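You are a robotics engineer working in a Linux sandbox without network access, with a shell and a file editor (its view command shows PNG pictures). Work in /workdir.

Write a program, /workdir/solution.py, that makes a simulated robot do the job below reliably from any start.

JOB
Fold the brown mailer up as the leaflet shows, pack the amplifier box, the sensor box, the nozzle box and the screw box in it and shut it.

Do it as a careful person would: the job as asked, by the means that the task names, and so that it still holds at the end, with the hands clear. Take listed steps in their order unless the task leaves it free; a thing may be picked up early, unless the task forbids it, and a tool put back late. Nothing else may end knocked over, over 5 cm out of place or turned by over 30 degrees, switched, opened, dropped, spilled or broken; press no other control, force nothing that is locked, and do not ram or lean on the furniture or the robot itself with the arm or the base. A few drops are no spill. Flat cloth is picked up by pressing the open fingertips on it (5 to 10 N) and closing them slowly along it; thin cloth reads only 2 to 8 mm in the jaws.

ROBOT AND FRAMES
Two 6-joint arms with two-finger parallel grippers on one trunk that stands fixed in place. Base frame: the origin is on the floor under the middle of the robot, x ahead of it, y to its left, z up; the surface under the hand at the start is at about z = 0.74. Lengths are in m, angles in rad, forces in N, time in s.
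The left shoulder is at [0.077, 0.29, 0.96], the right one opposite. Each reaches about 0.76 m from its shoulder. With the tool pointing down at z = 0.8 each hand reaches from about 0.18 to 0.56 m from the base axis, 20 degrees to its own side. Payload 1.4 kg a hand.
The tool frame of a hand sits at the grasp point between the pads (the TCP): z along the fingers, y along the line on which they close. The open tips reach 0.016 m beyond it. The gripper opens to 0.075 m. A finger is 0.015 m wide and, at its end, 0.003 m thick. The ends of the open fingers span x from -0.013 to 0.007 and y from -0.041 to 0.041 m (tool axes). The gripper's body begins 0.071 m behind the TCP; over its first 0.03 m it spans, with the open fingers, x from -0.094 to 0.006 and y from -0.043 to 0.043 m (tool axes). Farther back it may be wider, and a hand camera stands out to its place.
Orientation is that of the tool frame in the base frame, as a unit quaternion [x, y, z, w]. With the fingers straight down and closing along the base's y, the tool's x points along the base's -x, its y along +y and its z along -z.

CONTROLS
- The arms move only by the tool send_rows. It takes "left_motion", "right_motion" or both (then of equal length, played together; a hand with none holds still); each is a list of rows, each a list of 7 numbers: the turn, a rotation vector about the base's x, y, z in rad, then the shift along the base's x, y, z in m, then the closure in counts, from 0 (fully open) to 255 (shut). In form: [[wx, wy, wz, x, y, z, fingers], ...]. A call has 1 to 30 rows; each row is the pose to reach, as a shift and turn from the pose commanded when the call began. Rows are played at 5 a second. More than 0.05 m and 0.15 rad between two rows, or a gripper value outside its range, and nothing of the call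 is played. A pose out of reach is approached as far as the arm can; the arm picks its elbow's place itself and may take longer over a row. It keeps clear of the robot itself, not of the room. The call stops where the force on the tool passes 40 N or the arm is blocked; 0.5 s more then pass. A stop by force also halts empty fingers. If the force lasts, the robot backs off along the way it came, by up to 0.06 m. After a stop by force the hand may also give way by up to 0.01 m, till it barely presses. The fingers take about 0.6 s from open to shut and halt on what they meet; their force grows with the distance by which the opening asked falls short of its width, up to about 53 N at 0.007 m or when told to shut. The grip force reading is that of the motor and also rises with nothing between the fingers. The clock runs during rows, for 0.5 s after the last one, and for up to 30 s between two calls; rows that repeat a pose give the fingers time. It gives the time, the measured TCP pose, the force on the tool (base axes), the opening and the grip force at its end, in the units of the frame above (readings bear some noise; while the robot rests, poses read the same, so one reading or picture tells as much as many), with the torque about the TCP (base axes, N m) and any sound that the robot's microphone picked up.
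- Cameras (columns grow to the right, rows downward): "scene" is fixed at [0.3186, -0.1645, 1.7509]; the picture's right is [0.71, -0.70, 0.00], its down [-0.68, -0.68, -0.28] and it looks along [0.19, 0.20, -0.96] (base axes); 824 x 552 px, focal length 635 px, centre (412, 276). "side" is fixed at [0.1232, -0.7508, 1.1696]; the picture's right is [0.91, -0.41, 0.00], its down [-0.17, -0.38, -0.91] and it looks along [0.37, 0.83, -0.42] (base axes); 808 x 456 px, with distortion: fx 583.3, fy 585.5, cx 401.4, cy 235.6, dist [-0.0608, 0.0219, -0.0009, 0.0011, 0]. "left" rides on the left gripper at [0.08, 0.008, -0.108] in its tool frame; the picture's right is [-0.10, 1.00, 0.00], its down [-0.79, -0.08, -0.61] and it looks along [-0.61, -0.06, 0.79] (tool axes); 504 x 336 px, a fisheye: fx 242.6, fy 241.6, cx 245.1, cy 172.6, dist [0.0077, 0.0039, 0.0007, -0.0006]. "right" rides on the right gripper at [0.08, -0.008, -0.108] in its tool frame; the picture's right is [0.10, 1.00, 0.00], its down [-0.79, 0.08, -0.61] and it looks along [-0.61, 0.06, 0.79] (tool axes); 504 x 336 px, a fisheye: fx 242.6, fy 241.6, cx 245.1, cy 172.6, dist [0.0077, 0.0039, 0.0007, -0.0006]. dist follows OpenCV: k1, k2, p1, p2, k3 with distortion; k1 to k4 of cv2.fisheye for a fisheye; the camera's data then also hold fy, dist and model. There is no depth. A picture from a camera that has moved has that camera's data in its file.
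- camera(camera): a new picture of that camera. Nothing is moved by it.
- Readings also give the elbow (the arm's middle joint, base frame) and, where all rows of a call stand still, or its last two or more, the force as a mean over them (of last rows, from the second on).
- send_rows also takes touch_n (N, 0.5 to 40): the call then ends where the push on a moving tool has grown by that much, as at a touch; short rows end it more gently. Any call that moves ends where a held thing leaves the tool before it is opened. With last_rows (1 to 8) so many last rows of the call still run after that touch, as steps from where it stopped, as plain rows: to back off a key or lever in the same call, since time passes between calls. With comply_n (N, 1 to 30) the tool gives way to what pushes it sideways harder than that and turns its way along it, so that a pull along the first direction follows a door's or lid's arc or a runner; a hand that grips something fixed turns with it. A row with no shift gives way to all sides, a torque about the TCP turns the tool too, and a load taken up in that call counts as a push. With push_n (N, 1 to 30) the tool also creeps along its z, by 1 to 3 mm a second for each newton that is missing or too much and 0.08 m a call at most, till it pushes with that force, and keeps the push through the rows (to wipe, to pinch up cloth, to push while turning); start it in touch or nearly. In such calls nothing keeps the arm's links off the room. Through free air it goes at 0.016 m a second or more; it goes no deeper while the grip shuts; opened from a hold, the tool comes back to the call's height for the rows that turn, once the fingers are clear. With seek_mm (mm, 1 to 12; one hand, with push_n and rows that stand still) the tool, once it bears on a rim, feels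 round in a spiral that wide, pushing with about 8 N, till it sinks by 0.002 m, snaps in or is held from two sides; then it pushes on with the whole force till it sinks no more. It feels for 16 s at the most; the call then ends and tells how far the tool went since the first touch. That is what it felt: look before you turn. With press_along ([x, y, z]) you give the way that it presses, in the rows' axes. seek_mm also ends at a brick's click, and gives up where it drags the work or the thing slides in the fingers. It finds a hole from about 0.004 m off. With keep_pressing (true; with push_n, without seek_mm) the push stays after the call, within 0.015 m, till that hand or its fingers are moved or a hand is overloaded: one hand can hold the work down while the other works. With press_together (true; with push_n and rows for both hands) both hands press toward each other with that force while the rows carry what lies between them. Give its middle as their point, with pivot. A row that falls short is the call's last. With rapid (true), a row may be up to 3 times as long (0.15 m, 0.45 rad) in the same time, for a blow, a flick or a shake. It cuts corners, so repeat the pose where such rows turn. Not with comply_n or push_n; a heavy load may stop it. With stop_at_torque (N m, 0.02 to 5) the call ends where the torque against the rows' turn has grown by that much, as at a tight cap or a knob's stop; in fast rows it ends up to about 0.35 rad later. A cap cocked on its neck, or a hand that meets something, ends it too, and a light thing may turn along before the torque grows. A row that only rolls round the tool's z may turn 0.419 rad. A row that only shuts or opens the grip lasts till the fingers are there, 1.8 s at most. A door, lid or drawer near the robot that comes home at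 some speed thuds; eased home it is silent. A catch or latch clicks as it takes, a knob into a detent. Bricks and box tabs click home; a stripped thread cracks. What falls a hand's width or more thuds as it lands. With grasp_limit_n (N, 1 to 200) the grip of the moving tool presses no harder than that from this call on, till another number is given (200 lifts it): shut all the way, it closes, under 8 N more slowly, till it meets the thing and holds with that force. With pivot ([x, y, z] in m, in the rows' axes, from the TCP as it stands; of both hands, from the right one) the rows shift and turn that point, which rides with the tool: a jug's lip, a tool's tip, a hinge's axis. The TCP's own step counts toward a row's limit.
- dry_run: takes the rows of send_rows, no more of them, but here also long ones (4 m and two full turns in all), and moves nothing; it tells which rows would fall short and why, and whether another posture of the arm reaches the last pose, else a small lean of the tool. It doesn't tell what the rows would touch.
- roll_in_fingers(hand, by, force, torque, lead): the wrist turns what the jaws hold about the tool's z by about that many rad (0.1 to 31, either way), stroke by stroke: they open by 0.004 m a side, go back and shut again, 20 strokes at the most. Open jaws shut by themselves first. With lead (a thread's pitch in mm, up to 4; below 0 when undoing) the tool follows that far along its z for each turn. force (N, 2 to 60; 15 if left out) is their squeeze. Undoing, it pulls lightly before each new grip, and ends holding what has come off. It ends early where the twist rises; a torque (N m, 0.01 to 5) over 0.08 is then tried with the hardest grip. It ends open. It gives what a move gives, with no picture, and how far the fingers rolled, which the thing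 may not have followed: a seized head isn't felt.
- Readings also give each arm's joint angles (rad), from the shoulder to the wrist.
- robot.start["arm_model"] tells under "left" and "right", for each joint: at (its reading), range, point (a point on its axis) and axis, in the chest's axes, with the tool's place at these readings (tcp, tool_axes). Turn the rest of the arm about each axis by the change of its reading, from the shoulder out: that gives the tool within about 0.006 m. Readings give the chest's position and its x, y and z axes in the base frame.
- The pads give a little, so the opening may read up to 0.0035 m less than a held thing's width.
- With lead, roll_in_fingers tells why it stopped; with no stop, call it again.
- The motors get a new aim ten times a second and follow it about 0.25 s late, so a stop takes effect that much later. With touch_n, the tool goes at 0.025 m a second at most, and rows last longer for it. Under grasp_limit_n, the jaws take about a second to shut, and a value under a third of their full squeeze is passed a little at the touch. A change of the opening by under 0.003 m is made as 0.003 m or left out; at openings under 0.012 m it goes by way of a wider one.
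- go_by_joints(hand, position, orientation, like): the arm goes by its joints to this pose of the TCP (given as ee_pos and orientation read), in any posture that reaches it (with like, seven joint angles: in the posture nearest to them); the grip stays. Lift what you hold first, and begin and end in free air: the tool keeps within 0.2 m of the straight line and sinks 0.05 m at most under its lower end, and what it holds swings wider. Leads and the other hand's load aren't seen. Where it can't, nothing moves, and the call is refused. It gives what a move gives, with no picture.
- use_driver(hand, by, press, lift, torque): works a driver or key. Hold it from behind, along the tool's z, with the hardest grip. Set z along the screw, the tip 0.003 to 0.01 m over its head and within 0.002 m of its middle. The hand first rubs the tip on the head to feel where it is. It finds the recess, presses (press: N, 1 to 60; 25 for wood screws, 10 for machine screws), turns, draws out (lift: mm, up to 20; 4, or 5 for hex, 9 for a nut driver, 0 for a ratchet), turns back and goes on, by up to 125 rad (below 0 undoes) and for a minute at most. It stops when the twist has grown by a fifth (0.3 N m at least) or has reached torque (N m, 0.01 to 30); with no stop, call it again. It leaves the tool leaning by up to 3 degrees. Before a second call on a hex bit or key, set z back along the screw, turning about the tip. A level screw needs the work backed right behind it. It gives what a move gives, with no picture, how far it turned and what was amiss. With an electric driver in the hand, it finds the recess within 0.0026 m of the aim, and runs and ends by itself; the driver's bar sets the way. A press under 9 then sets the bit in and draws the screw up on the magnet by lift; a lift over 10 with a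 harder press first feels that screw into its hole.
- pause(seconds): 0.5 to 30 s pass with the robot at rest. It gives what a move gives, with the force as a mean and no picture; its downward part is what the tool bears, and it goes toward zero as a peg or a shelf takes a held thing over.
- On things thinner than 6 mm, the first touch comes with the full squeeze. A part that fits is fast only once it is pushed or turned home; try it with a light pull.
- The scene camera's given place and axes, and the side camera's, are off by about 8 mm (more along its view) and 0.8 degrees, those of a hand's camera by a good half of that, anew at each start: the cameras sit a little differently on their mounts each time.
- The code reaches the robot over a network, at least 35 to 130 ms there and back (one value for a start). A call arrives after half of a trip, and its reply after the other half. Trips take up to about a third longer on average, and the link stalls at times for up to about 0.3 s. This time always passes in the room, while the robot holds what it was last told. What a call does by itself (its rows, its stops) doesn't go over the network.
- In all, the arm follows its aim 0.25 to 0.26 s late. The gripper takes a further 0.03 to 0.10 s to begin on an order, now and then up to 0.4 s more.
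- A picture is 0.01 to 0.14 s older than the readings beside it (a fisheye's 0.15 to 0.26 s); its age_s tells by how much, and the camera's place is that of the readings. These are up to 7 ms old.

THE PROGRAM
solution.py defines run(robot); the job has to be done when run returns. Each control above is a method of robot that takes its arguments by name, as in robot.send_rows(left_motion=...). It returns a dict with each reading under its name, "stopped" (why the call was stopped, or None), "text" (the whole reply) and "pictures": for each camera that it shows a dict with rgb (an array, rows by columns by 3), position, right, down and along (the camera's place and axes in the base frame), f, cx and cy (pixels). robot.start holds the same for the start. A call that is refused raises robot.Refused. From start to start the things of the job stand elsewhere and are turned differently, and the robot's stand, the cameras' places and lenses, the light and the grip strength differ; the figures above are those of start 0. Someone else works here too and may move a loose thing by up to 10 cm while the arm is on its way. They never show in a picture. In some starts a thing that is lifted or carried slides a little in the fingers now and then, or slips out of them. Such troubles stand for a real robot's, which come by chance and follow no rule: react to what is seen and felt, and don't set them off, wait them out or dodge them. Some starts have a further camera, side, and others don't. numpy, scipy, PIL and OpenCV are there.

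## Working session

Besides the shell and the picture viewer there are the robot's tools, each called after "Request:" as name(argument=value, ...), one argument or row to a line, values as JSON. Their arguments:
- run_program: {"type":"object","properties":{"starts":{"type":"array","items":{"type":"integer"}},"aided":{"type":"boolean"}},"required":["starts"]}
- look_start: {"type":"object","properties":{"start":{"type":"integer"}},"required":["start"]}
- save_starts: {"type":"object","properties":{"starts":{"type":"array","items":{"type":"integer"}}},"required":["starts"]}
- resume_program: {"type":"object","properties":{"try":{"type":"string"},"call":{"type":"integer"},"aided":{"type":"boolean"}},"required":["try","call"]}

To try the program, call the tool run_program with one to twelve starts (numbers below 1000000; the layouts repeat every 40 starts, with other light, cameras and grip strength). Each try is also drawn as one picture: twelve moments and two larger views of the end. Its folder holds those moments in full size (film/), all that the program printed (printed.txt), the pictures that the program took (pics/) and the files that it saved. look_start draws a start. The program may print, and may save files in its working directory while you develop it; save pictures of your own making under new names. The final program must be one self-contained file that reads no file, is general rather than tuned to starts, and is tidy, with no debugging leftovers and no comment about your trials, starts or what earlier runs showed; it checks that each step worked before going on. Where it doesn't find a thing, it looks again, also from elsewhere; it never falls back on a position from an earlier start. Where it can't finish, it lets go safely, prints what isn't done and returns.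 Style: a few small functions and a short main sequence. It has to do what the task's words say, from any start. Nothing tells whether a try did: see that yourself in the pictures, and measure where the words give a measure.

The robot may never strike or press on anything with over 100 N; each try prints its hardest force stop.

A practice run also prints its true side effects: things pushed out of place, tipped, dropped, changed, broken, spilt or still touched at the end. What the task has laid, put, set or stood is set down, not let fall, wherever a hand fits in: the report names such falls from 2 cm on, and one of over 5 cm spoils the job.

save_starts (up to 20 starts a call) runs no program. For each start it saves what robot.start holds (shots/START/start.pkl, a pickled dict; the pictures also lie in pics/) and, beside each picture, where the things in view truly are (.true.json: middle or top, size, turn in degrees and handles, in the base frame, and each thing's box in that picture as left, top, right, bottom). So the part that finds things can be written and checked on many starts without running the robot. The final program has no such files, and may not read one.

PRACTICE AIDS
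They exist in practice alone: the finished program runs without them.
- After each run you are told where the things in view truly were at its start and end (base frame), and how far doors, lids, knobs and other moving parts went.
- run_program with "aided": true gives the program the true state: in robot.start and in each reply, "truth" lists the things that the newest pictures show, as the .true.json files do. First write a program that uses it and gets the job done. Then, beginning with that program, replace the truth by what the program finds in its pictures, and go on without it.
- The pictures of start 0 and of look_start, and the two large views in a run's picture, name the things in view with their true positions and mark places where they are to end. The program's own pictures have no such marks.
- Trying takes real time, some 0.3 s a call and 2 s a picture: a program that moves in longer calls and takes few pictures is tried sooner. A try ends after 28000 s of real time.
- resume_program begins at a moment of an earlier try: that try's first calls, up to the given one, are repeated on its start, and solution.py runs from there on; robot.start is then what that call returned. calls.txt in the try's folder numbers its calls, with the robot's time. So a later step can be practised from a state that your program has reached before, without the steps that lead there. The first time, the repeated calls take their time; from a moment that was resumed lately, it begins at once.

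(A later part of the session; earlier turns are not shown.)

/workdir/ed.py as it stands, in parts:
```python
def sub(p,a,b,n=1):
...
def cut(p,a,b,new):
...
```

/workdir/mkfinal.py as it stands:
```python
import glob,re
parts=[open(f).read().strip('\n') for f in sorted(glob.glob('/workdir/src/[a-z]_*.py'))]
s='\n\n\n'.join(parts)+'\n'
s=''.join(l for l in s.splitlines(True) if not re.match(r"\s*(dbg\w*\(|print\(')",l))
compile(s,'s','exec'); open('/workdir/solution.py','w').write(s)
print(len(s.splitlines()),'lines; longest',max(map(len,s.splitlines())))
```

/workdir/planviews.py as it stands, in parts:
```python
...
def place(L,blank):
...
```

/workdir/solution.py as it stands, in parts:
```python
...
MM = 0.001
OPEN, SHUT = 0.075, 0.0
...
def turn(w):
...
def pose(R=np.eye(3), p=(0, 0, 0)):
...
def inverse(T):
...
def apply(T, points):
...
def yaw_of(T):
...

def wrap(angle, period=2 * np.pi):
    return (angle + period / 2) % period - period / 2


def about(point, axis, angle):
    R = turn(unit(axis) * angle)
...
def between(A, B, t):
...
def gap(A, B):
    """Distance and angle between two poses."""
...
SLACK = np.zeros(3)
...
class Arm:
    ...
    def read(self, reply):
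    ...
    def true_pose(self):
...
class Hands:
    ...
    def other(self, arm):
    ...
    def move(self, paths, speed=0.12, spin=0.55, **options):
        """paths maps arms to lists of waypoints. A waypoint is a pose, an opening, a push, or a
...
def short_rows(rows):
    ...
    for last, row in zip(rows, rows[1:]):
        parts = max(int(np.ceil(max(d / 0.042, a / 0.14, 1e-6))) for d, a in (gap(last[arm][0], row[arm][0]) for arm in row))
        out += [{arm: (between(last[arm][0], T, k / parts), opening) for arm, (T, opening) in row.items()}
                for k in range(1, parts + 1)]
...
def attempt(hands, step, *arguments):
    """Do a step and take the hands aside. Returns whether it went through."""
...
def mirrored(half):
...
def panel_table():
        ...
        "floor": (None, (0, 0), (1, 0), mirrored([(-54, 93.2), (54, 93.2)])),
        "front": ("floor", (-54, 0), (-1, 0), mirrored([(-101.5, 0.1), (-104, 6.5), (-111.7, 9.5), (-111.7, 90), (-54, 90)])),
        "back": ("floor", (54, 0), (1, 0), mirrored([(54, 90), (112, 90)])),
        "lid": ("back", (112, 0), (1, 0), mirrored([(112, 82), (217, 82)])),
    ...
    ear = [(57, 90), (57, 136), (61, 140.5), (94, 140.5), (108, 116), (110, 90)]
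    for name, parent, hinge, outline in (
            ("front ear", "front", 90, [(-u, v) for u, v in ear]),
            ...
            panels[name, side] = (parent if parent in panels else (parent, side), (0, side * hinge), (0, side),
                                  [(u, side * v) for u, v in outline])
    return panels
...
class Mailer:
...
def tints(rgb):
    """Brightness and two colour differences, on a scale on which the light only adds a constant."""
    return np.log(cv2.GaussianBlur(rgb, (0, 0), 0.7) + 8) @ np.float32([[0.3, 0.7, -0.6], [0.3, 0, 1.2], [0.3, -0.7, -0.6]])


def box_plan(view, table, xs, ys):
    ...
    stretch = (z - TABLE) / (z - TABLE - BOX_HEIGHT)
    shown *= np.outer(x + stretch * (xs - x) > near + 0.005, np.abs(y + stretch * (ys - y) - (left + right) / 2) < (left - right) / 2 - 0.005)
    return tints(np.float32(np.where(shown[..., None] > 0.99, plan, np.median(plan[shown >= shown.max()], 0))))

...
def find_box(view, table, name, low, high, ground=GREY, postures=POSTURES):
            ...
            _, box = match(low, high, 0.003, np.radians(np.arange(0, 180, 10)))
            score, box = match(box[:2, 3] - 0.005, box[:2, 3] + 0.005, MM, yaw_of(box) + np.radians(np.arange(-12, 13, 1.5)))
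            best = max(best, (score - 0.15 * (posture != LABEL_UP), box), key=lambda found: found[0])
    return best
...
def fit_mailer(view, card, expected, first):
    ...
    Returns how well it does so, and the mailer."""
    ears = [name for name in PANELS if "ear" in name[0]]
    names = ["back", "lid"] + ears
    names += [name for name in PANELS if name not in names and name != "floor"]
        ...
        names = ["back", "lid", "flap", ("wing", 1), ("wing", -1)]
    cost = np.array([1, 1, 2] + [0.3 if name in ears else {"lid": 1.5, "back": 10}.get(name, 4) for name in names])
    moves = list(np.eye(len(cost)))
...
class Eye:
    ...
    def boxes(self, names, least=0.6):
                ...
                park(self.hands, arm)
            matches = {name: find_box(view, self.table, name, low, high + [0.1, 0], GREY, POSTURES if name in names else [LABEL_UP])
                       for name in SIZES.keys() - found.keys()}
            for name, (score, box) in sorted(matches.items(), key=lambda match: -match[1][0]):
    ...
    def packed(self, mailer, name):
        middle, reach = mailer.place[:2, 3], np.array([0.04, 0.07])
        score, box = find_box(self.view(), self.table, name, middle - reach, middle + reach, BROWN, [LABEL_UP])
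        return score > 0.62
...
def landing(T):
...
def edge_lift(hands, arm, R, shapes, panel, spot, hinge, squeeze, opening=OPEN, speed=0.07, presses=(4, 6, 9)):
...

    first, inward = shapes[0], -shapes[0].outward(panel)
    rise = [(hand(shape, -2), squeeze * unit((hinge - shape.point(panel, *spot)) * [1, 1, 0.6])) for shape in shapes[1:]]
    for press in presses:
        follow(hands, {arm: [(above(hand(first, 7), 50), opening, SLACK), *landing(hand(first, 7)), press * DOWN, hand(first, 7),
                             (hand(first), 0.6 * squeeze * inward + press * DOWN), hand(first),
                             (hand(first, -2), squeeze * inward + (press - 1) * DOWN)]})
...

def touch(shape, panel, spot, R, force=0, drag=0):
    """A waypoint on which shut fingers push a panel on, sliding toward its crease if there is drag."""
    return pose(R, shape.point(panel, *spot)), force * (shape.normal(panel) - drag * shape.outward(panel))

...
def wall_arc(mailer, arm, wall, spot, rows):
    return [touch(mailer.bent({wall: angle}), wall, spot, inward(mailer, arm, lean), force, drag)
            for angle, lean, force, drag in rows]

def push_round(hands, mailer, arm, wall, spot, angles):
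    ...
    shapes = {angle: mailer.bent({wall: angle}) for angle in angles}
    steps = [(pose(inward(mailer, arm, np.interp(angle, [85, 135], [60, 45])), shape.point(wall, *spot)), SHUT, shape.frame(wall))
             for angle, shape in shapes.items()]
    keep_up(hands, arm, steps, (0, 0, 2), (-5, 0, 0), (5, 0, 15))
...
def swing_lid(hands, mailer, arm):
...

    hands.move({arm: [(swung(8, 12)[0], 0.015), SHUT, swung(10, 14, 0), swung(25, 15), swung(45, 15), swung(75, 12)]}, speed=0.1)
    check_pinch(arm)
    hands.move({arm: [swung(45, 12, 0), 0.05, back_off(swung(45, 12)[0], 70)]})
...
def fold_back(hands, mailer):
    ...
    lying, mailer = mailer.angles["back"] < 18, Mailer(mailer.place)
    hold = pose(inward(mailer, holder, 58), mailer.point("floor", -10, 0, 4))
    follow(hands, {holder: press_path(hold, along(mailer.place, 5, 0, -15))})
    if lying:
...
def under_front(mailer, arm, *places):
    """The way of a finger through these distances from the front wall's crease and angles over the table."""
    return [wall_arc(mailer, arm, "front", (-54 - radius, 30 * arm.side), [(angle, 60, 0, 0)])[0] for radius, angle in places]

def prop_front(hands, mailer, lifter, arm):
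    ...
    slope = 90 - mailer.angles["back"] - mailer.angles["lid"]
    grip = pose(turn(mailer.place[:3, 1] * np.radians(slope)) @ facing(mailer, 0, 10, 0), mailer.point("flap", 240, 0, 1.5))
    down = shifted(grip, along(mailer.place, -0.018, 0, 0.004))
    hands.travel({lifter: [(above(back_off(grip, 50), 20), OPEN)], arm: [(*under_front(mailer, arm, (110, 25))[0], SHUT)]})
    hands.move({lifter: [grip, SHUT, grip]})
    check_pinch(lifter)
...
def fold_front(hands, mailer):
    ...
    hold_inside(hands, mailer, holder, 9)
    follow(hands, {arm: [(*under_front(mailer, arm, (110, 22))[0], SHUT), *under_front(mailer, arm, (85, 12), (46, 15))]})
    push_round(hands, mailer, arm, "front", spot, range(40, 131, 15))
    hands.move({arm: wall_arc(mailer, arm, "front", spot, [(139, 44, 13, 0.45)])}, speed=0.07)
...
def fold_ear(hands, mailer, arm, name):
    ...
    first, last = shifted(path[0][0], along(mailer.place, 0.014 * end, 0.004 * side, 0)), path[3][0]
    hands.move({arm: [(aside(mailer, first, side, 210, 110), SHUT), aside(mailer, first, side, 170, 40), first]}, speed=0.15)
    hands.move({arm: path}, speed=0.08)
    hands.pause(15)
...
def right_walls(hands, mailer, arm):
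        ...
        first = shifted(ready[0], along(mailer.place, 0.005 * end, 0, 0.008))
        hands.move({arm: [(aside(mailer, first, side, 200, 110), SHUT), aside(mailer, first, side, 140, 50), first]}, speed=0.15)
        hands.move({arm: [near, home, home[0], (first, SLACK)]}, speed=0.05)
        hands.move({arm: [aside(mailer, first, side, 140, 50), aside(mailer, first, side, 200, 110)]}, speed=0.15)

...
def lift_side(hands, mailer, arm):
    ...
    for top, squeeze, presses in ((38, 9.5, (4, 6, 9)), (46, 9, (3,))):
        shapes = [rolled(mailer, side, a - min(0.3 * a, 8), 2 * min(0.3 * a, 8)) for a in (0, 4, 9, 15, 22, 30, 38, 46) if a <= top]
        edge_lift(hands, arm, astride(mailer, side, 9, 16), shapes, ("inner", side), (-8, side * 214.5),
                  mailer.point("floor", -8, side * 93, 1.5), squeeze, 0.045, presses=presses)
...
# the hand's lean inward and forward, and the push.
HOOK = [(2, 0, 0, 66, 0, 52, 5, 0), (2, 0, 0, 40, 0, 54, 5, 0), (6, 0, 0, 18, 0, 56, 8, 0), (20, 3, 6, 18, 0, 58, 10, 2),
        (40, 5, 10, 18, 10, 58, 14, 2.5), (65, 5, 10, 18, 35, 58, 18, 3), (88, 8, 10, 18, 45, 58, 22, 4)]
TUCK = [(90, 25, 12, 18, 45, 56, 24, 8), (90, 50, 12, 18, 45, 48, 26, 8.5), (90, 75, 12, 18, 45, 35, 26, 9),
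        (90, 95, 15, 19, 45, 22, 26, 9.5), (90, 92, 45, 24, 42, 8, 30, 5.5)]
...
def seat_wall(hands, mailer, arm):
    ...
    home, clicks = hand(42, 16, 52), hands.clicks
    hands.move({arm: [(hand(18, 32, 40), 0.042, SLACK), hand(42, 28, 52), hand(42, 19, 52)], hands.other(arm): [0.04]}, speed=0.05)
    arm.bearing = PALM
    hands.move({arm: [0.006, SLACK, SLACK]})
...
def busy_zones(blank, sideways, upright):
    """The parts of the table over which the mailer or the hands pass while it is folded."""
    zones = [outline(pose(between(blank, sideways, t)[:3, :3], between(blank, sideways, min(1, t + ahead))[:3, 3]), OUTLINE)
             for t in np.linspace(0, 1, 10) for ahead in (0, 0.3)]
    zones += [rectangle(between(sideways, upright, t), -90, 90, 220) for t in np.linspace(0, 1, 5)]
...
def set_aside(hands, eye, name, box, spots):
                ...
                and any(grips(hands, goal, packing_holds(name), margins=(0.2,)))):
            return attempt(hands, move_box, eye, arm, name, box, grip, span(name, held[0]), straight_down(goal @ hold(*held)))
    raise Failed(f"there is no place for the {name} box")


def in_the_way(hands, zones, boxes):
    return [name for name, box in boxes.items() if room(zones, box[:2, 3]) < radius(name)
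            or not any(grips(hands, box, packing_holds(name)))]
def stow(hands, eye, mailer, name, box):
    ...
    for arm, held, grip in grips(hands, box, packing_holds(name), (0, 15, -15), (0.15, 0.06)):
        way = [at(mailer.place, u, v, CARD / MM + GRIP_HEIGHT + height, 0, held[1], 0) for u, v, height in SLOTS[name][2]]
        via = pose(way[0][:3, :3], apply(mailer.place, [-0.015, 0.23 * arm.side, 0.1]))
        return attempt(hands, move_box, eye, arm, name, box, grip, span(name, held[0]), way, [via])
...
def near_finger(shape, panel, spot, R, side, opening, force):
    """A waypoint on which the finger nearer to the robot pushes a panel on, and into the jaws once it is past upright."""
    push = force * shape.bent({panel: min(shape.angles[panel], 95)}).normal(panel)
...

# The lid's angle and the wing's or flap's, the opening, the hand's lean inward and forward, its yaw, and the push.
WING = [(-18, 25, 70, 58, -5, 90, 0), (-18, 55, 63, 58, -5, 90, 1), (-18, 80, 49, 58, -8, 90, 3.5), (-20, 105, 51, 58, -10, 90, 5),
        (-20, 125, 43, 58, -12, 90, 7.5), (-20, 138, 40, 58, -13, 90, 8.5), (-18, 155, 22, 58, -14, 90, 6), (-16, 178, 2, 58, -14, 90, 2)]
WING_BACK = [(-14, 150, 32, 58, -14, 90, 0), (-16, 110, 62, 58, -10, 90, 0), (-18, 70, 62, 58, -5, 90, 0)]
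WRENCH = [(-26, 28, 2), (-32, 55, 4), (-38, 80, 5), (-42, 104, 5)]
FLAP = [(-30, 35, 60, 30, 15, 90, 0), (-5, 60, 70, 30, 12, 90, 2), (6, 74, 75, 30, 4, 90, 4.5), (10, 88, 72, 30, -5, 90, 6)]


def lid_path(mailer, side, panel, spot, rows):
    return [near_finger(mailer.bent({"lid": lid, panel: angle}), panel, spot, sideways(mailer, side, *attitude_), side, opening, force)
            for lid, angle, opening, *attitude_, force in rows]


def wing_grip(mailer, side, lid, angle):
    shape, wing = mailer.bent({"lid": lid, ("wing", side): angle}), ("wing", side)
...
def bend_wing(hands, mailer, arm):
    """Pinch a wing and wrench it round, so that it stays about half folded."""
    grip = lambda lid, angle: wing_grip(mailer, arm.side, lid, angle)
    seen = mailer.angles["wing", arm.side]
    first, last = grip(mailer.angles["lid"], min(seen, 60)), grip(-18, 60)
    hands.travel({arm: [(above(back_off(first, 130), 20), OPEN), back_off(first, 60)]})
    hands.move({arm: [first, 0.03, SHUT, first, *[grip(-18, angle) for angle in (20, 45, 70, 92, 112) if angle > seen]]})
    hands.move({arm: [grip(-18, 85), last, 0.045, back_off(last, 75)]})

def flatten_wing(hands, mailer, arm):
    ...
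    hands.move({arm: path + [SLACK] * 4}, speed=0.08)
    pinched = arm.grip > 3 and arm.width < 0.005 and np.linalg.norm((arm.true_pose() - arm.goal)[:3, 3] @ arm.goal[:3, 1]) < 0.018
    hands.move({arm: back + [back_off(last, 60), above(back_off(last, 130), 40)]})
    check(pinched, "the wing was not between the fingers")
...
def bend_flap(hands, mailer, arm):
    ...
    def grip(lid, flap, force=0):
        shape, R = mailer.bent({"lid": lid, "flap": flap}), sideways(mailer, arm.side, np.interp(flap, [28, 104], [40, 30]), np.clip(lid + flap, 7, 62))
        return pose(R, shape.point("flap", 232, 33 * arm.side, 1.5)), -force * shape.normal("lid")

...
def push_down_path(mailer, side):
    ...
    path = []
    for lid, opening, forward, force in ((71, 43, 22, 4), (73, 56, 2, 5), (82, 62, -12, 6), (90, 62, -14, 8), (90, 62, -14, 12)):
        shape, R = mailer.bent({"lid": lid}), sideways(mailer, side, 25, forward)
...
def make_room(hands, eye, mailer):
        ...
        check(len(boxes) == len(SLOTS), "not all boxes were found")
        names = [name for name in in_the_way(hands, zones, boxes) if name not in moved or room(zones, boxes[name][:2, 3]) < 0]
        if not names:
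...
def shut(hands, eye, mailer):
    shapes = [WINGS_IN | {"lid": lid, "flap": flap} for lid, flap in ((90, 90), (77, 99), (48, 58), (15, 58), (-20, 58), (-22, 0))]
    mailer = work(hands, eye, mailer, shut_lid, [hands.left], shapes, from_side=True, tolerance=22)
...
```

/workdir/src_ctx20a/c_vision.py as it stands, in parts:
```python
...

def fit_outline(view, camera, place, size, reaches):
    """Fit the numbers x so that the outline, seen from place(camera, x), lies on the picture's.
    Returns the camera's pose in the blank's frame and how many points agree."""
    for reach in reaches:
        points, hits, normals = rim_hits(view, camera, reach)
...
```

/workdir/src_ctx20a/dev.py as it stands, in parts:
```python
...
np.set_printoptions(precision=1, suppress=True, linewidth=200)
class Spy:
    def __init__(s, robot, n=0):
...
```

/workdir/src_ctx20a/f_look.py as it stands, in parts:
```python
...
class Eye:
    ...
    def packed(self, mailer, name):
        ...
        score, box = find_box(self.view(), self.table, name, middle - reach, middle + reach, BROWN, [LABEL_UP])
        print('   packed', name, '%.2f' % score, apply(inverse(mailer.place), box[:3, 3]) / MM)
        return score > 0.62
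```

```bash
cd /workdir && python3 - <<'EOF'
from ed import *
import re,glob
def rs(pat,rep,files=None):
    for f in files or sorted(glob.glob('/workdir/src/[a-z]_*.py')):
        f=f if f.startswith('/') else f'/workdir/src/{f}.py'
        s=open(f).read(); open(f,'w').write(re.sub(pat,rep,s))
# names
sub('a_math','''def wrap(angle, period=2 * np.pi):
    return (angle + period / 2) % period - period / 2


''','')
sub('dev','class Spy:','def wrap(angle, period=2 * np.pi):\n    return (angle + period / 2) % period - period / 2\nclass Spy:')
rs(r'(?<!["\w])along(?= ?[=,\[\]*)])|(?<=\+ )along(?= \*)|(?<=\(-)along','tangent',['c_vision'])
rs(r'\bfacing\b','near_side',['c_vision'])
sub('c_vision','size, reaches):','size, widths):'); sub('c_vision','for reach in reaches:','for reach in widths:')
sub('e_model','for name, parent, hinge, outline in (','for name, parent, hinge, corners in ('); sub('e_model','for u, v in outline])','for u, v in corners])')
sub('f_look','    ears = [name for','    loose = [name for'); sub('f_look','"lid"] + ears','"lid"] + loose'); sub('f_look','if name in ears else','if name in loose else')
rs(r'\binward\(','leaning_in(')
sub('g_fold','force=0, drag=0):','force=0, friction=0):'); sub('g_fold','if there is drag."""','against friction."""'); sub('g_fold','- drag * shape','- friction * shape')
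sub('g_fold','lean), force, drag)','lean), force, friction)'); sub('g_fold','force, drag in rows','force, friction in rows')
sub('g_fold','    hold = pose(','    spot = pose('); sub('g_fold','press_path(hold,','press_path(spot,')
rs(r'(?<![\w_])holds\(arm','has_box(arm')
rs(r'(?<![\w_])sideways\(mailer, (side|arm\.side)',r'across_front(mailer, \1')
# long lines
sub('b_arm','''        parts = max(int(np.ceil(max(d / 0.042, a / 0.14, 1e-6))) for d, a in (gap(last[arm][0], row[arm][0]) for arm in row))
''','''        gaps = [gap(last[arm][0], row[arm][0]) for arm in row]
        parts = max(int(np.ceil(max(distance / 0.042, angle / 0.14, 1e-6))) for distance, angle in gaps)
''')
sub('e_model','''(-1, 0), mirrored([(-101.5''','''(-1, 0),
                  mirrored([(-101.5''')
sub('f_look','''    return np.log(cv2.GaussianBlur(rgb, (0, 0), 0.7) + 8) @ np.float32([[0.3, 0.7, -0.6], [0.3, 0, 1.2], [0.3, -0.7, -0.6]])
''','''    mix = np.float32([[0.3, 0.7, -0.6], [0.3, 0, 1.2], [0.3, -0.7, -0.6]])
    return np.log(cv2.GaussianBlur(rgb, (0, 0), 0.7) + 8) @ mix
''')
sub('f_look','''> near + 0.005, np.abs(y''','''> near + 0.005,
                      np.abs(y''')
sub('f_look','''            score, box = match(box[:2, 3] - 0.005, box[:2, 3] + 0.005, MM, yaw_of(box) + np.radians(np.arange(-12, 13, 1.5)))
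''','''            yaws = yaw_of(box) + np.radians(np.arange(-12, 13, 1.5))
            score, box = match(box[:2, 3] - 0.005, box[:2, 3] + 0.005, MM, yaws)
''')
sub('f_look','''high + [0.1, 0], GREY, POSTURES if''','''high + [0.1, 0], GREY,
                                      POSTURES if''')
sub('f_look','''        middle, reach = mailer.place[:2, 3], np.array([0.04, 0.07])
        score, box =''','''        """Whether a box is seen inside the mailer."""
        middle, reach = mailer.place[:2, 3], np.array([0.04, 0.07])
        score, _ =''')
sub('f_look',''', apply(inverse(mailer.place), box[:3, 3]) / MM)''',''', apply(inverse(mailer.place), _[:3, 3]) / MM)''')
sub('g_fold','''* [1, 1, 0.6])) for shape in shapes[1:]]''','''* [1, 1, 0.6]))
            for shape in shapes[1:]]''')
sub('g_fold','''        follow(hands, {arm: [(above(hand(first, 7), 50), opening, SLACK), *landing(hand(first, 7)), press * DOWN, hand(first, 7),
''','''        follow(hands, {arm: [(above(beside, 50), opening, SLACK), *landing(beside), press * DOWN, beside,
''')
sub('g_fold','''    first, inward = shapes[0], -shapes[0].outward(panel)
''','''    first, beside, inward = shapes[0], hand(shapes[0], 7), -shapes[0].outward(panel)
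''')
sub('g_fold','''shape.point(wall, *spot)), SHUT, shape.frame(wall))
             for angle, shape in shapes.items()]''','''shape.point(wall, *spot)),
              SHUT, shape.frame(wall)) for angle, shape in shapes.items()]''')
sub('g_fold','''    edge_lift(hands, arm, leaning_in(mailer, arm, 7), shapes, "flap", (270, 0), mailer.point("back", 54, 0, 1.5), 10.5, speed=0.1)
''','''    hinge = mailer.point("back", 54, 0, 1.5)
    edge_lift(hands, arm, leaning_in(mailer, arm, 7), shapes, "flap", (270, 0), hinge, 10.5, speed=0.1)
''')
sub('g_fold','''    hands.move({arm: [(swung(8, 12)[0], 0.015), SHUT, swung(10, 14, 0), swung(25, 15), swung(45, 15), swung(75, 12)]}, speed=0.1)
''','''    swing = [swung(10, 14, 0), swung(25, 15), swung(45, 15), swung(75, 12)]
    hands.move({arm: [(swung(8, 12)[0], 0.015), SHUT, *swing]}, speed=0.1)
''')
sub('g_fold','''(-54 - radius, 30 * arm.side), [(angle, 60, 0, 0)])[0] for radius, angle in places]''','''(-54 - distance, 30 * arm.side), [(angle, 60, 0, 0)])[0]
            for distance, angle in places]''')
sub('g_fold','''    grip = pose(turn(mailer.place[:3, 1] * np.radians(slope)) @ facing(mailer, 0, 10, 0), mailer.point("flap", 240, 0, 1.5))
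''','''    R = turn(mailer.place[:3, 1] * np.radians(slope)) @ facing(mailer, 0, 10, 0)
    grip = pose(R, mailer.point("flap", 240, 0, 1.5))
''')
sub('g_fold','''20), OPEN)], arm: [(*under''','''20), OPEN)],
                  arm: [(*under''')
sub('g_fold','''(110, 22))[0], SHUT), *under_front''','''(110, 22))[0], SHUT),
                         *under_front''')
sub('h_sides','''    hands.move({arm: [(aside(mailer, first, side, 210, 110), SHUT), aside(mailer, first, side, 170, 40), first]}, speed=0.15)
''','''    way_in = [(aside(mailer, first, side, 210, 110), SHUT), aside(mailer, first, side, 170, 40), first]
    hands.move({arm: way_in}, speed=0.15)
''')
sub('h_sides','''        hands.move({arm: [(aside(mailer, first, side, 200, 110), SHUT), aside(mailer, first, side, 140, 50), first]}, speed=0.15)
''','''        outside, beside = aside(mailer, first, side, 200, 110), aside(mailer, first, side, 140, 50)
        hands.move({arm: [(outside, SHUT), beside, first]}, speed=0.15)
''')
sub('h_sides','''[aside(mailer, first, side, 140, 50), aside(mailer, first, side, 200, 110)]}''','''[beside, outside]}''')
sub('h_sides','''2 * min(0.3 * a, 8)) for a in''','''2 * min(0.3 * a, 8))
                  for a in''')
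sub('h_sides','''(6, 0, 0, 18, 0, 56, 8, 0), (20, 3, 6, 18, 0, 58, 10, 2),
        (40, 5, 10, 18, 10, 58, 14, 2.5), (65, 5, 10, 18, 35, 58, 18, 3), (88''','''(6, 0, 0, 18, 0, 56, 8, 0),
        (20, 3, 6, 18, 0, 58, 10, 2), (40, 5, 10, 18, 10, 58, 14, 2.5), (65, 5, 10, 18, 35, 58, 18, 3),
        (88''')
sub('h_sides','''hand(42, 19, 52)], hands.other(arm)''','''hand(42, 19, 52)],
                hands.other(arm)''')
sub('i_pack','''    zones = [outline(pose(between(blank, sideways, t)[:3, :3], between(blank, sideways, min(1, t + ahead))[:3, 3]), OUTLINE)
''','''    dragged = partial(between, blank, sideways)
    zones = [outline(pose(dragged(t)[:3, :3], dragged(min(1, t + ahead))[:3, 3]), OUTLINE)
''')
sub('i_pack','''            return attempt(hands, move_box, eye, arm, name, box, grip, span(name, held[0]), straight_down(goal @ hold(*held)))
''','''            way = straight_down(goal @ hold(*held))
            return attempt(hands, move_box, eye, arm, name, box, grip, span(name, held[0]), way)
''')
sub('i_pack','''0, held[1], 0) for u, v, height''','''0, held[1], 0)
               for u, v, height''')
sub('j_close','''the finger nearer to the robot pushes a panel on, and into the jaws once it is past upright.''','''the near finger pushes a panel on, and into the jaws once it is past upright.''')
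cut('j_close','# The lid\'s angle and the wing','def lid_path','''# The lid's angle and the wing's or flap's, the opening, the hand's lean inward and forward, its yaw, and the push.
WING = [(-18, 25, 70, 58, -5, 90, 0), (-18, 55, 63, 58, -5, 90, 1), (-18, 80, 49, 58, -8, 90, 3.5),
        (-20, 105, 51, 58, -10, 90, 5), (-20, 125, 43, 58, -12, 90, 7.5), (-20, 138, 40, 58, -13, 90, 8.5),
        (-18, 155, 22, 58, -14, 90, 6), (-16, 178, 2, 58, -14, 90, 2)]
WING_BACK = [(-14, 150, 32, 58, -14, 90, 0), (-16, 110, 62, 58, -10, 90, 0), (-18, 70, 62, 58, -5, 90, 0)]
FLAP = [(-30, 35, 60, 30, 15, 90, 0), (-5, 60, 70, 30, 12, 90, 2), (6, 74, 75, 30, 4, 90, 4.5),
        (10, 88, 72, 30, -5, 90, 6)]
# The lid's angle, the flap's, and the pull on the lid.
WRENCH = [(-26, 28, 2), (-32, 55, 4), (-38, 80, 5), (-42, 104, 5)]
# The lid's angle, the opening, the hand's lean forward, and the push.
PUSH_DOWN = [(71, 43, 22, 4), (73, 56, 2, 5), (82, 62, -12, 6), (90, 62, -14, 8), (90, 62, -14, 12)]


''')
sub('j_close','''in ((71, 43, 22, 4), (73, 56, 2, 5), (82, 62, -12, 6), (90, 62, -14, 8), (90, 62, -14, 12)):''','in PUSH_DOWN:')
sub('j_close','''panel, spot, across_front(mailer, side, *attitude_), side, opening, force)
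            for lid, angle, opening, *attitude_, force in rows]''','''panel, spot, across_front(mailer, side, *leans),
                        side, opening, force) for lid, angle, opening, *leans, force in rows]''')
sub('j_close','''    grip = lambda lid, angle: wing_grip(mailer, arm.side, lid, angle)
    seen = mailer.angles["wing", arm.side]
''','''    grip, seen = partial(wing_grip, mailer, arm.side), mailer.angles["wing", arm.side]
''')
sub('j_close','''    hands.move({arm: [first, 0.03, SHUT, first, *[grip(-18, angle) for angle in (20, 45, 70, 92, 112) if angle > seen]]})
''','''    arc = [grip(-18, angle) for angle in (20, 45, 70, 92, 112) if angle > seen]
    hands.move({arm: [first, 0.03, SHUT, first, *arc]})
''')
sub('j_close','''    pinched = arm.grip > 3 and arm.width < 0.005 and np.linalg.norm((arm.true_pose() - arm.goal)[:3, 3] @ arm.goal[:3, 1]) < 0.018
''','''    lag = abs((arm.true_pose() - arm.goal)[:3, 3] @ arm.goal[:3, 1])
    pinched = arm.grip > 3 and arm.width < 0.005 and lag < 0.018
''')
sub('j_close','''        shape, R = mailer.bent({"lid": lid, "flap": flap}), across_front(mailer, arm.side, np.interp(''','''        shape = mailer.bent({"lid": lid, "flap": flap})
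        R = across_front(mailer, arm.side, np.interp(''')
sub('k_main','''in_the_way(hands, zones, boxes) if name not''','''in_the_way(hands, zones, boxes)
                 if name not''')
sub('k_main','''"flap": flap} for lid, flap in''','''"flap": flap}
              for lid, flap in''')
EOF
python3 mkfinal.py && python3 undef.py solution.py; awk 'length>120{print FILENAME":"FNR": "$0}' src/[a-z]_*.py; diff <(cat src_ctx20a/c_vision.py) src/c_vision.py; grep -n "holds\b\|sideways" src/[a-z]_*.py | cut -c1-170
```

```text
1918 lines; longest 120
unused ['LABEL_DOWN', 'run']
72,73c72,73
<         length, along = np.linalg.norm(b - a), unit(b - a)
<         normal = np.array([-along[1], along[0]])
---
>         length, tangent = np.linalg.norm(b - a), unit(b - a)
>         normal = np.array([-tangent[1], tangent[0]])
75c75
<             found += [np.r_[a + along * t, normal] for t in np.arange(0.003, length - 0.002, step)]
---
>             found += [np.r_[a + tangent * t, normal] for t in np.arange(0.003, length - 0.002, step)]
85,86c85,86
<     facing = ((camera[:2, 3] - RIM) * RIM_NORMALS).sum(1) > 0
<     points = np.c_[RIM, np.where(facing, 0.0005, CARD)]
---
>     near_side = ((camera[:2, 3] - RIM) * RIM_NORMALS).sum(1) > 0
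>     points = np.c_[RIM, np.where(near_side, 0.0005, CARD)]
89,90c89,90
<     along = view.project(points + np.cross(out, [0, 0, 1]), camera) - pixels
<     normals = along[:, ::-1] * [1, -1] / np.linalg.norm(along, axis=1)[:, None]
---
>     tangent = view.project(points + np.cross(out, [0, 0, 1]), camera) - pixels
>     normals = tangent[:, ::-1] * [1, -1] / np.linalg.norm(tangent, axis=1)[:, None]
102c102
< def fit_outline(view, camera, place, size, reaches):
---
> def fit_outline(view, camera, place, size, widths):
105c105
<     for reach in reaches:
---
>     for reach in widths:
src/d_calib.py:30:    """Let go and take the hands out of the work along their fingers, the one that holds it down last."""
src/i_pack.py:36:def packing_holds(name):
src/i_pack.py:41:def any_holds(name):
src/i_pack.py:46:def grips(hands, box, holds, skews=(0,), margins=(0.15,)):
src/i_pack.py:47:    """The arms that reach a box with one of these holds, the nearer one first. A box that is
src/i_pack.py:50:    for skew, margin, arm, held in product(skews, margins, arms, holds):
src/i_pack.py:108:def busy_zones(blank, sideways, upright):
src/i_pack.py:110:    dragged = partial(between, blank, sideways)
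src/i_pack.py:113:    zones += [rectangle(between(sideways, upright, t), -90, 90, 220) for t in np.linspace(0, 1, 5)]
src/i_pack.py:114:    zones += [rectangle(sideways, -200, 340, 55), rectangle(shifted(sideways, [0.055, 0, 0]), -255, 0, 75)]
src/i_pack.py:138:    options = list(islice(grips(hands, box, any_holds(name), (0, 15, -15, 30, -30), (0.12, 0.05)), 4))
src/i_pack.py:142:                and any(grips(hands, goal, packing_holds(name), margins=(0.2,)))):
src/i_pack.py:151:            or not any(grips(hands, box, packing_holds(name)))]
src/i_pack.py:156:    for arm, held, grip in grips(hands, box, packing_holds(name), (0, 15, -15), (0.15, 0.06)):
src/k_main.py:57:def lay_sideways(hands, eye, mailer):
src/k_main.py:143:STEPS = {"making room": make_room, "turning the blank": lay_sideways, "the back wall": raise_back,
```

```bash
cd /workdir && ls -d runs/11[3-8]* | tr '\n' ' '; sed -n 1,45p solution.py | head -12; cp solution.py final_v1.py
```

```text
runs/113_start10 runs/114_start11 runs/114_start16 runs/114_start18 runs/114_start24 runs/114_start25 runs/114_start26 runs/114_start27 runs/114_start28 runs/114_start29 runs/114_start3 runs/114_start7 runs/114_start9 runs/115_start28 runs/116_start27 runs/116_start28 runs/116_start40 runs/116_start41 runs/116_start44 runs/116_start45 runs/116_start48 runs/116_start52 runs/116_start54 runs/116_start59 runs/116_start60 runs/116_start61 runs/118_start102 runs/118_start103 runs/118_start41 runs/118_start45 runs/118_start82 runs/118_start84 runs/118_start87 runs/118_start90 runs/118_start93 runs/118_start95 runs/118_start96 runs/118_start99 """Fold a roll-end mailer with two arms, pack four small boxes in it and shut it.

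Poses are 4x4 matrices. A hand's pose is that of the point between its fingertips.
The mailer's frame lies under the middle of its floor: u toward the lid, v to the left, z up.
"""
import re
from contextlib import suppress
from functools import lru_cache, partial, reduce
from itertools import islice, product

import cv2
import numpy as np
```

Request:
run_program(
  starts=[123,126,129,131,137,138,144,145,146,147,148,149],
)

```text
start 123: the program ran to its end; ended at 1210 s after 422 calls; force stops 1, the hardest at 40 N; side effects: none; picture: runs/119_start123/film.png
truly, at the start (base frame, m): brown mailer middle [0.37, 0.06, 0.741], turned -101.0 degrees; amplifier box middle [0.54, 0.353, 0.749], turned 74.0 degrees; brown mailer inside top [0.374, 0.06, 0.743], turned -101.0 degrees; sensor box middle [0.427, 0.378, 0.749], turned -149.0 degrees; nozzle box middle [0.456, -0.18, 0.749], turned 13.0 degrees; screw box middle [0.587, -0.23, 0.749], turned -46.0 degrees; brown mailer left front ear middle [0.313, 0.188, 0.741], turned to -0.0 degrees (shut 90.0, open 0.0); brown mailer left wall top middle [0.401, 0.212, 0.741], turned to 0.0 degrees (shut 90.0, open 0.0); brown mailer left inner wall middle [0.407, 0.243, 0.741], turned to 0.0 degrees (shut 90.0, open 0.0); brown mailer left outer wall middle [0.394, 0.181, 0.741], turned to -0.0 degrees (shut 90.0, open 0.0); brown mailer front wall middle [0.289, 0.077, 0.741], turned to 0.0 degrees (shut 90.0, open 0.0); brown mailer left back ear middle [0.473, 0.156, 0.741], turned to 0.0 degrees (shut 90.0, open 0.0); brown mailer back wall middle [0.452, 0.044, 0.741], turned to -0.0 degrees (shut 90.0, open 0.0); blue t-shirt middle [0.478, -0.552, 0.73], its own corners (two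 of the hem, then the upper outer ends) [[0.555, -0.368, 0.722], [0.627, -0.443, 0.722], [0.454, -0.552, 0.733], [0.508, -0.568, 0.729]], the middle of its top edge [0.684, -0.665, 0.732], 29% lying open; brown mailer left lid wing middle [0.552, 0.129, 0.741], turned to 0.0 degrees (shut 90.0, open 0.0); brown mailer right front ear middle [0.268, -0.035, 0.741], turned to -0.0 degrees (shut 90.0, open 0.0)
truly, at the end (base frame, m): brown mailer middle [0.397, -0.01, 0.741], turned -85.0 degrees; amplifier box middle [0.397, 0.047, 0.752], turned 3.0 degrees; brown mailer inside top [0.4, -0.01, 0.743], turned -85.0 degrees; sensor box middle [0.42, -0.005, 0.752], turned -90.0 degrees; nozzle box middle [0.405, -0.063, 0.752], turned 7.0 degrees; screw box middle [0.376, -0.016, 0.752], turned -86.0 degrees; blue t-shirt middle [0.478, -0.552, 0.73], its own corners (two of the hem, then the upper outer ends) [[0.555, -0.368, 0.722], [0.627, -0.443, 0.722], [0.454, -0.552, 0.733], [0.508, -0.568, 0.729]], the middle of its top edge [0.684, -0.665, 0.732], 29% lying open
truly, parts that move: brown mailer left front ear turns from 90 (shut) to 0 (open) degrees: -0 at the start, -76.4 to 155.2 on the way, 89.5 at the end; brown mailer left wall top turns from 90 (shut) to 0 (open) degrees: 0 at the start, 0 to 97.8 on the way, 89.7 at the end; brown mailer left inner wall turns from 90 (shut) to 0 (open) degrees: 0 at the start, -0.1 to 110.5 on the way, 89.6 at the end; brown mailer left outer wall turns from 90 (shut) to 0 (open) degrees: -0 at the start, -0 to 90 on the way, 89.5 at the end; brown mailer front wall turns from 90 (shut) to 0 (open) degrees: 0 at the start, 0 to 162.1 on the way, 89.2 at the end; brown mailer left back ear turns from 90 (shut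) to 0 (open) degrees: 0 at the start, -78.6 to 145.1 on the way, 89.5 at the end; brown mailer back wall turns from 90 (shut) to 0 (open) degrees: -0 at the start, -0 to 162.5 on the way, 91.2 at the end; brown mailer left lid wing turns from 90 (shut) to 0 (open) degrees: 0 at the start, 0 to 172 on the way, 93.3 at the end
A step did not go through: stopped in row 21 (left hand): the force on the tool passed its limit at 40 N (the readings are from after the stop); the commanded pose is now the measured one.
The mailer is folded, packed and shut.

start 126: the program ran to its end; ended at 1214 s after 439 calls; force stops 0; side effects: none; picture: runs/119_start126/film.png
truly, at the start (base frame, m): brown mailer middle [0.489, 0.006, 0.741], turned 99.0 degrees; amplifier box middle [0.408, 0.4, 0.749], turned 81.0 degrees; brown mailer inside top [0.485, 0.005, 0.743], turned 99.0 degrees; sensor box middle [0.568, 0.329, 0.749], turned -23.0 degrees; nozzle box middle [0.413, -0.201, 0.749], turned -34.0 degrees; screw box middle [0.649, -0.242, 0.749], turned 148.0 degrees; brown mailer right back ear middle [0.391, 0.105, 0.741], turned to 0.0 degrees (shut 90.0, open 0.0); brown mailer right inner wall middle [0.46, 0.19, 0.741], turned to 0.0 degrees (shut 90.0, open 0.0); brown mailer right lid wing middle [0.31, 0.082, 0.741], turned to 0.0 degrees (shut 90.0, open 0.0); brown mailer right wall top middle [0.465, 0.159, 0.741], turned to 0.0 degrees (shut 90.0, open 0.0); brown mailer right outer wall middle [0.47, 0.127, 0.741], turned to -0.0 degrees (shut 90.0, open 0.0); brown mailer right front ear middle [0.552, 0.131, 0.741], turned to -0.0 degrees (shut 90.0, open 0.0); brown mailer back wall middle [0.407, -0.007, 0.741], turned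 to -0.0 degrees (shut 90.0, open 0.0); brown mailer lid middle [0.326, -0.02, 0.741], turned to -0.0 degrees (shut 90.0, open 0.0); brown mailer tuck flap middle [0.25, -0.032, 0.741], turned to -0.0 degrees (shut 90.0, open 0.0); brown mailer front wall middle [0.571, 0.019, 0.741], turned to 0.0 degrees (shut 90.0, open 0.0)
truly, at the end (base frame, m): brown mailer middle [0.417, -0.01, 0.741], turned -89.0 degrees; amplifier box middle [0.421, 0.046, 0.752], turned 1.0 degrees; brown mailer inside top [0.421, -0.009, 0.743], turned -89.0 degrees; sensor box middle [0.446, -0.007, 0.752], turned -92.0 degrees; nozzle box middle [0.424, -0.061, 0.752], turned 5.0 degrees; screw box middle [0.399, -0.012, 0.752], turned 91.0 degrees; blue t-shirt middle [0.528, -0.552, 0.73], its own corners (two of the hem, then the upper outer ends) [[0.605, -0.368, 0.722], [0.677, -0.443, 0.722], [0.504, -0.552, 0.733], [0.558, -0.568, 0.729]], the middle of its top edge [0.734, -0.665, 0.732], 29% lying open
truly, parts that move: brown mailer right back ear turns from 90 (shut) to 0 (open) degrees: 0 at the start, -78.8 to 146.6 on the way, 89.5 at the end; brown mailer right inner wall turns from 90 (shut) to 0 (open) degrees: 0 at the start, 0 to 111.6 on the way, 90.1 at the end; brown mailer right lid wing turns from 90 (shut) to 0 (open) degrees: 0 at the start, 0 to 172 on the way, 93.4 at the end; brown mailer right wall top turns from 90 (shut) to 0 (open) degrees: 0 at the start, 0 to 94.9 on the way, 89.1 at the end; brown mailer right outer wall turns from 90 (shut) to 0 (open) degrees: -0 at the start, -0 to 90.4 on the way, 89.5 at the end; brown mailer right front ear turns from 90 (shut) to 0 (open) degrees: -0 at the start, -77.3 to 154.2 on the way, 89.5 at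 the end; brown mailer back wall turns from 90 (shut) to 0 (open) degrees: -0 at the start, -0.1 to 162.6 on the way, 91.3 at the end; brown mailer lid turns from 90 (shut) to 0 (open) degrees: -0 at the start, -49.6 to 91.3 on the way, 91.2 at the end
A step did not go through: the box has been moved.
The mailer is folded, packed and shut.

start 129: the program ran to its end; ended at 1155 s after 417 calls; force stops 1, the hardest at 40 N; side effects: none; picture: runs/119_start129/film.png
truly, at the start (base frame, m): brown mailer middle [0.452, 0.032, 0.741], turned -122.0 degrees; amplifier box middle [0.361, 0.265, 0.749], turned 174.0 degrees; brown mailer inside top [0.456, 0.03, 0.743], turned -122.0 degrees; sensor box middle [0.575, 0.402, 0.749], turned 61.0 degrees; nozzle box middle [0.421, -0.225, 0.749], turned 111.0 degrees; screw box middle [0.538, -0.285, 0.749], turned 148.0 degrees; brown mailer right inner wall middle [0.354, -0.127, 0.741], turned to 0.0 degrees (shut 90.0, open 0.0); brown mailer right wall top middle [0.371, -0.1, 0.741], turned to 0.0 degrees (shut 90.0, open 0.0); brown mailer right outer wall middle [0.388, -0.072, 0.741], turned to -0.0 degrees (shut 90.0, open 0.0); brown mailer right front ear middle [0.323, -0.022, 0.741], turned to -0.0 degrees (shut 90.0, open 0.0); brown mailer right back ear middle [0.462, -0.108, 0.741], turned to 0.0 degrees (shut 90.0, open 0.0); brown mailer front wall middle [0.382, 0.075, 0.741], turned to 0.0 degrees (shut 90.0, open 0.0); brown mailer left front ear middle [0.442, 0.171, 0.741], turned to -0.0 degrees (shut 90.0, open 0.0); brown mailer back wall middle [0.523, -0.012, 0.741], turned to -0.0 degrees (shut 90.0, open 0.0); brown mailer right lid wing middle [0.539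, -0.142, 0.741], turned to 0.0 degrees (shut 90.0, open 0.0); brown mailer left outer wall middle [0.516, 0.136, 0.741], turned to -0.0 degrees (shut 90.0, open 0.0)
truly, at the end (base frame, m): brown mailer middle [0.413, -0.002, 0.741], turned -89.0 degrees; amplifier box middle [0.416, 0.05, 0.752], turned -178.0 degrees; brown mailer inside top [0.417, -0.002, 0.743], turned -89.0 degrees; sensor box middle [0.442, 0.002, 0.752], turned 88.0 degrees; nozzle box middle [0.412, -0.055, 0.752], turned 2.0 degrees; screw box middle [0.396, -0.006, 0.752], turned 90.0 degrees; spare lead plug middle [0.063, 0.848, 0.816], turned 0.0 degrees; spare lead coupler middle [0.288, 0.848, 0.807], turned 0.0 degrees; spare lead plug middle [0.103, 0.866, 0.816], turned 0.0 degrees; spare lead coupler middle [0.228, 0.866, 0.807], turned 0.0 degrees
truly, parts that move: brown mailer right inner wall turns from 90 (shut) to 0 (open) degrees: 0 at the start, 0 to 111.1 on the way, 92.4 at the end; brown mailer right wall top turns from 90 (shut) to 0 (open) degrees: 0 at the start, -0.1 to 94.8 on the way, 86.8 at the end; brown mailer right outer wall turns from 90 (shut) to 0 (open) degrees: -0 at the start, -0 to 90.4 on the way, 89.5 at the end; brown mailer right front ear turns from 90 (shut) to 0 (open) degrees: -0 at the start, -77 to 152.2 on the way, 89.5 at the end; brown mailer right back ear turns from 90 (shut) to 0 (open) degrees: 0 at the start, -78.8 to 149 on the way, 89.5 at the end; brown mailer front wall turns from 90 (shut) to 0 (open) degrees: 0 at the start, 0 to 162.2 on the way, 89.2 at the end; brown mailer left front ear turns from 90 (shut) to 0 (open) degrees: -0 at the start, -77 to 154.8 on the way, 89.5 at the end; brown mailer back wall turns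 from 90 (shut) to 0 (open) degrees: -0 at the start, -0 to 162.6 on the way, 91.2 at the end
A step did not go through: stopped in row 26 (right hand): the force on the tool passed its limit at 40 N (the readings are from after the stop); the commanded pose is now the measured one.
The mailer is folded, packed and shut.

start 131: the program ran to its end; ended at 1220 s after 431 calls; force stops 0; side effects: none; picture: runs/119_start131/film.png
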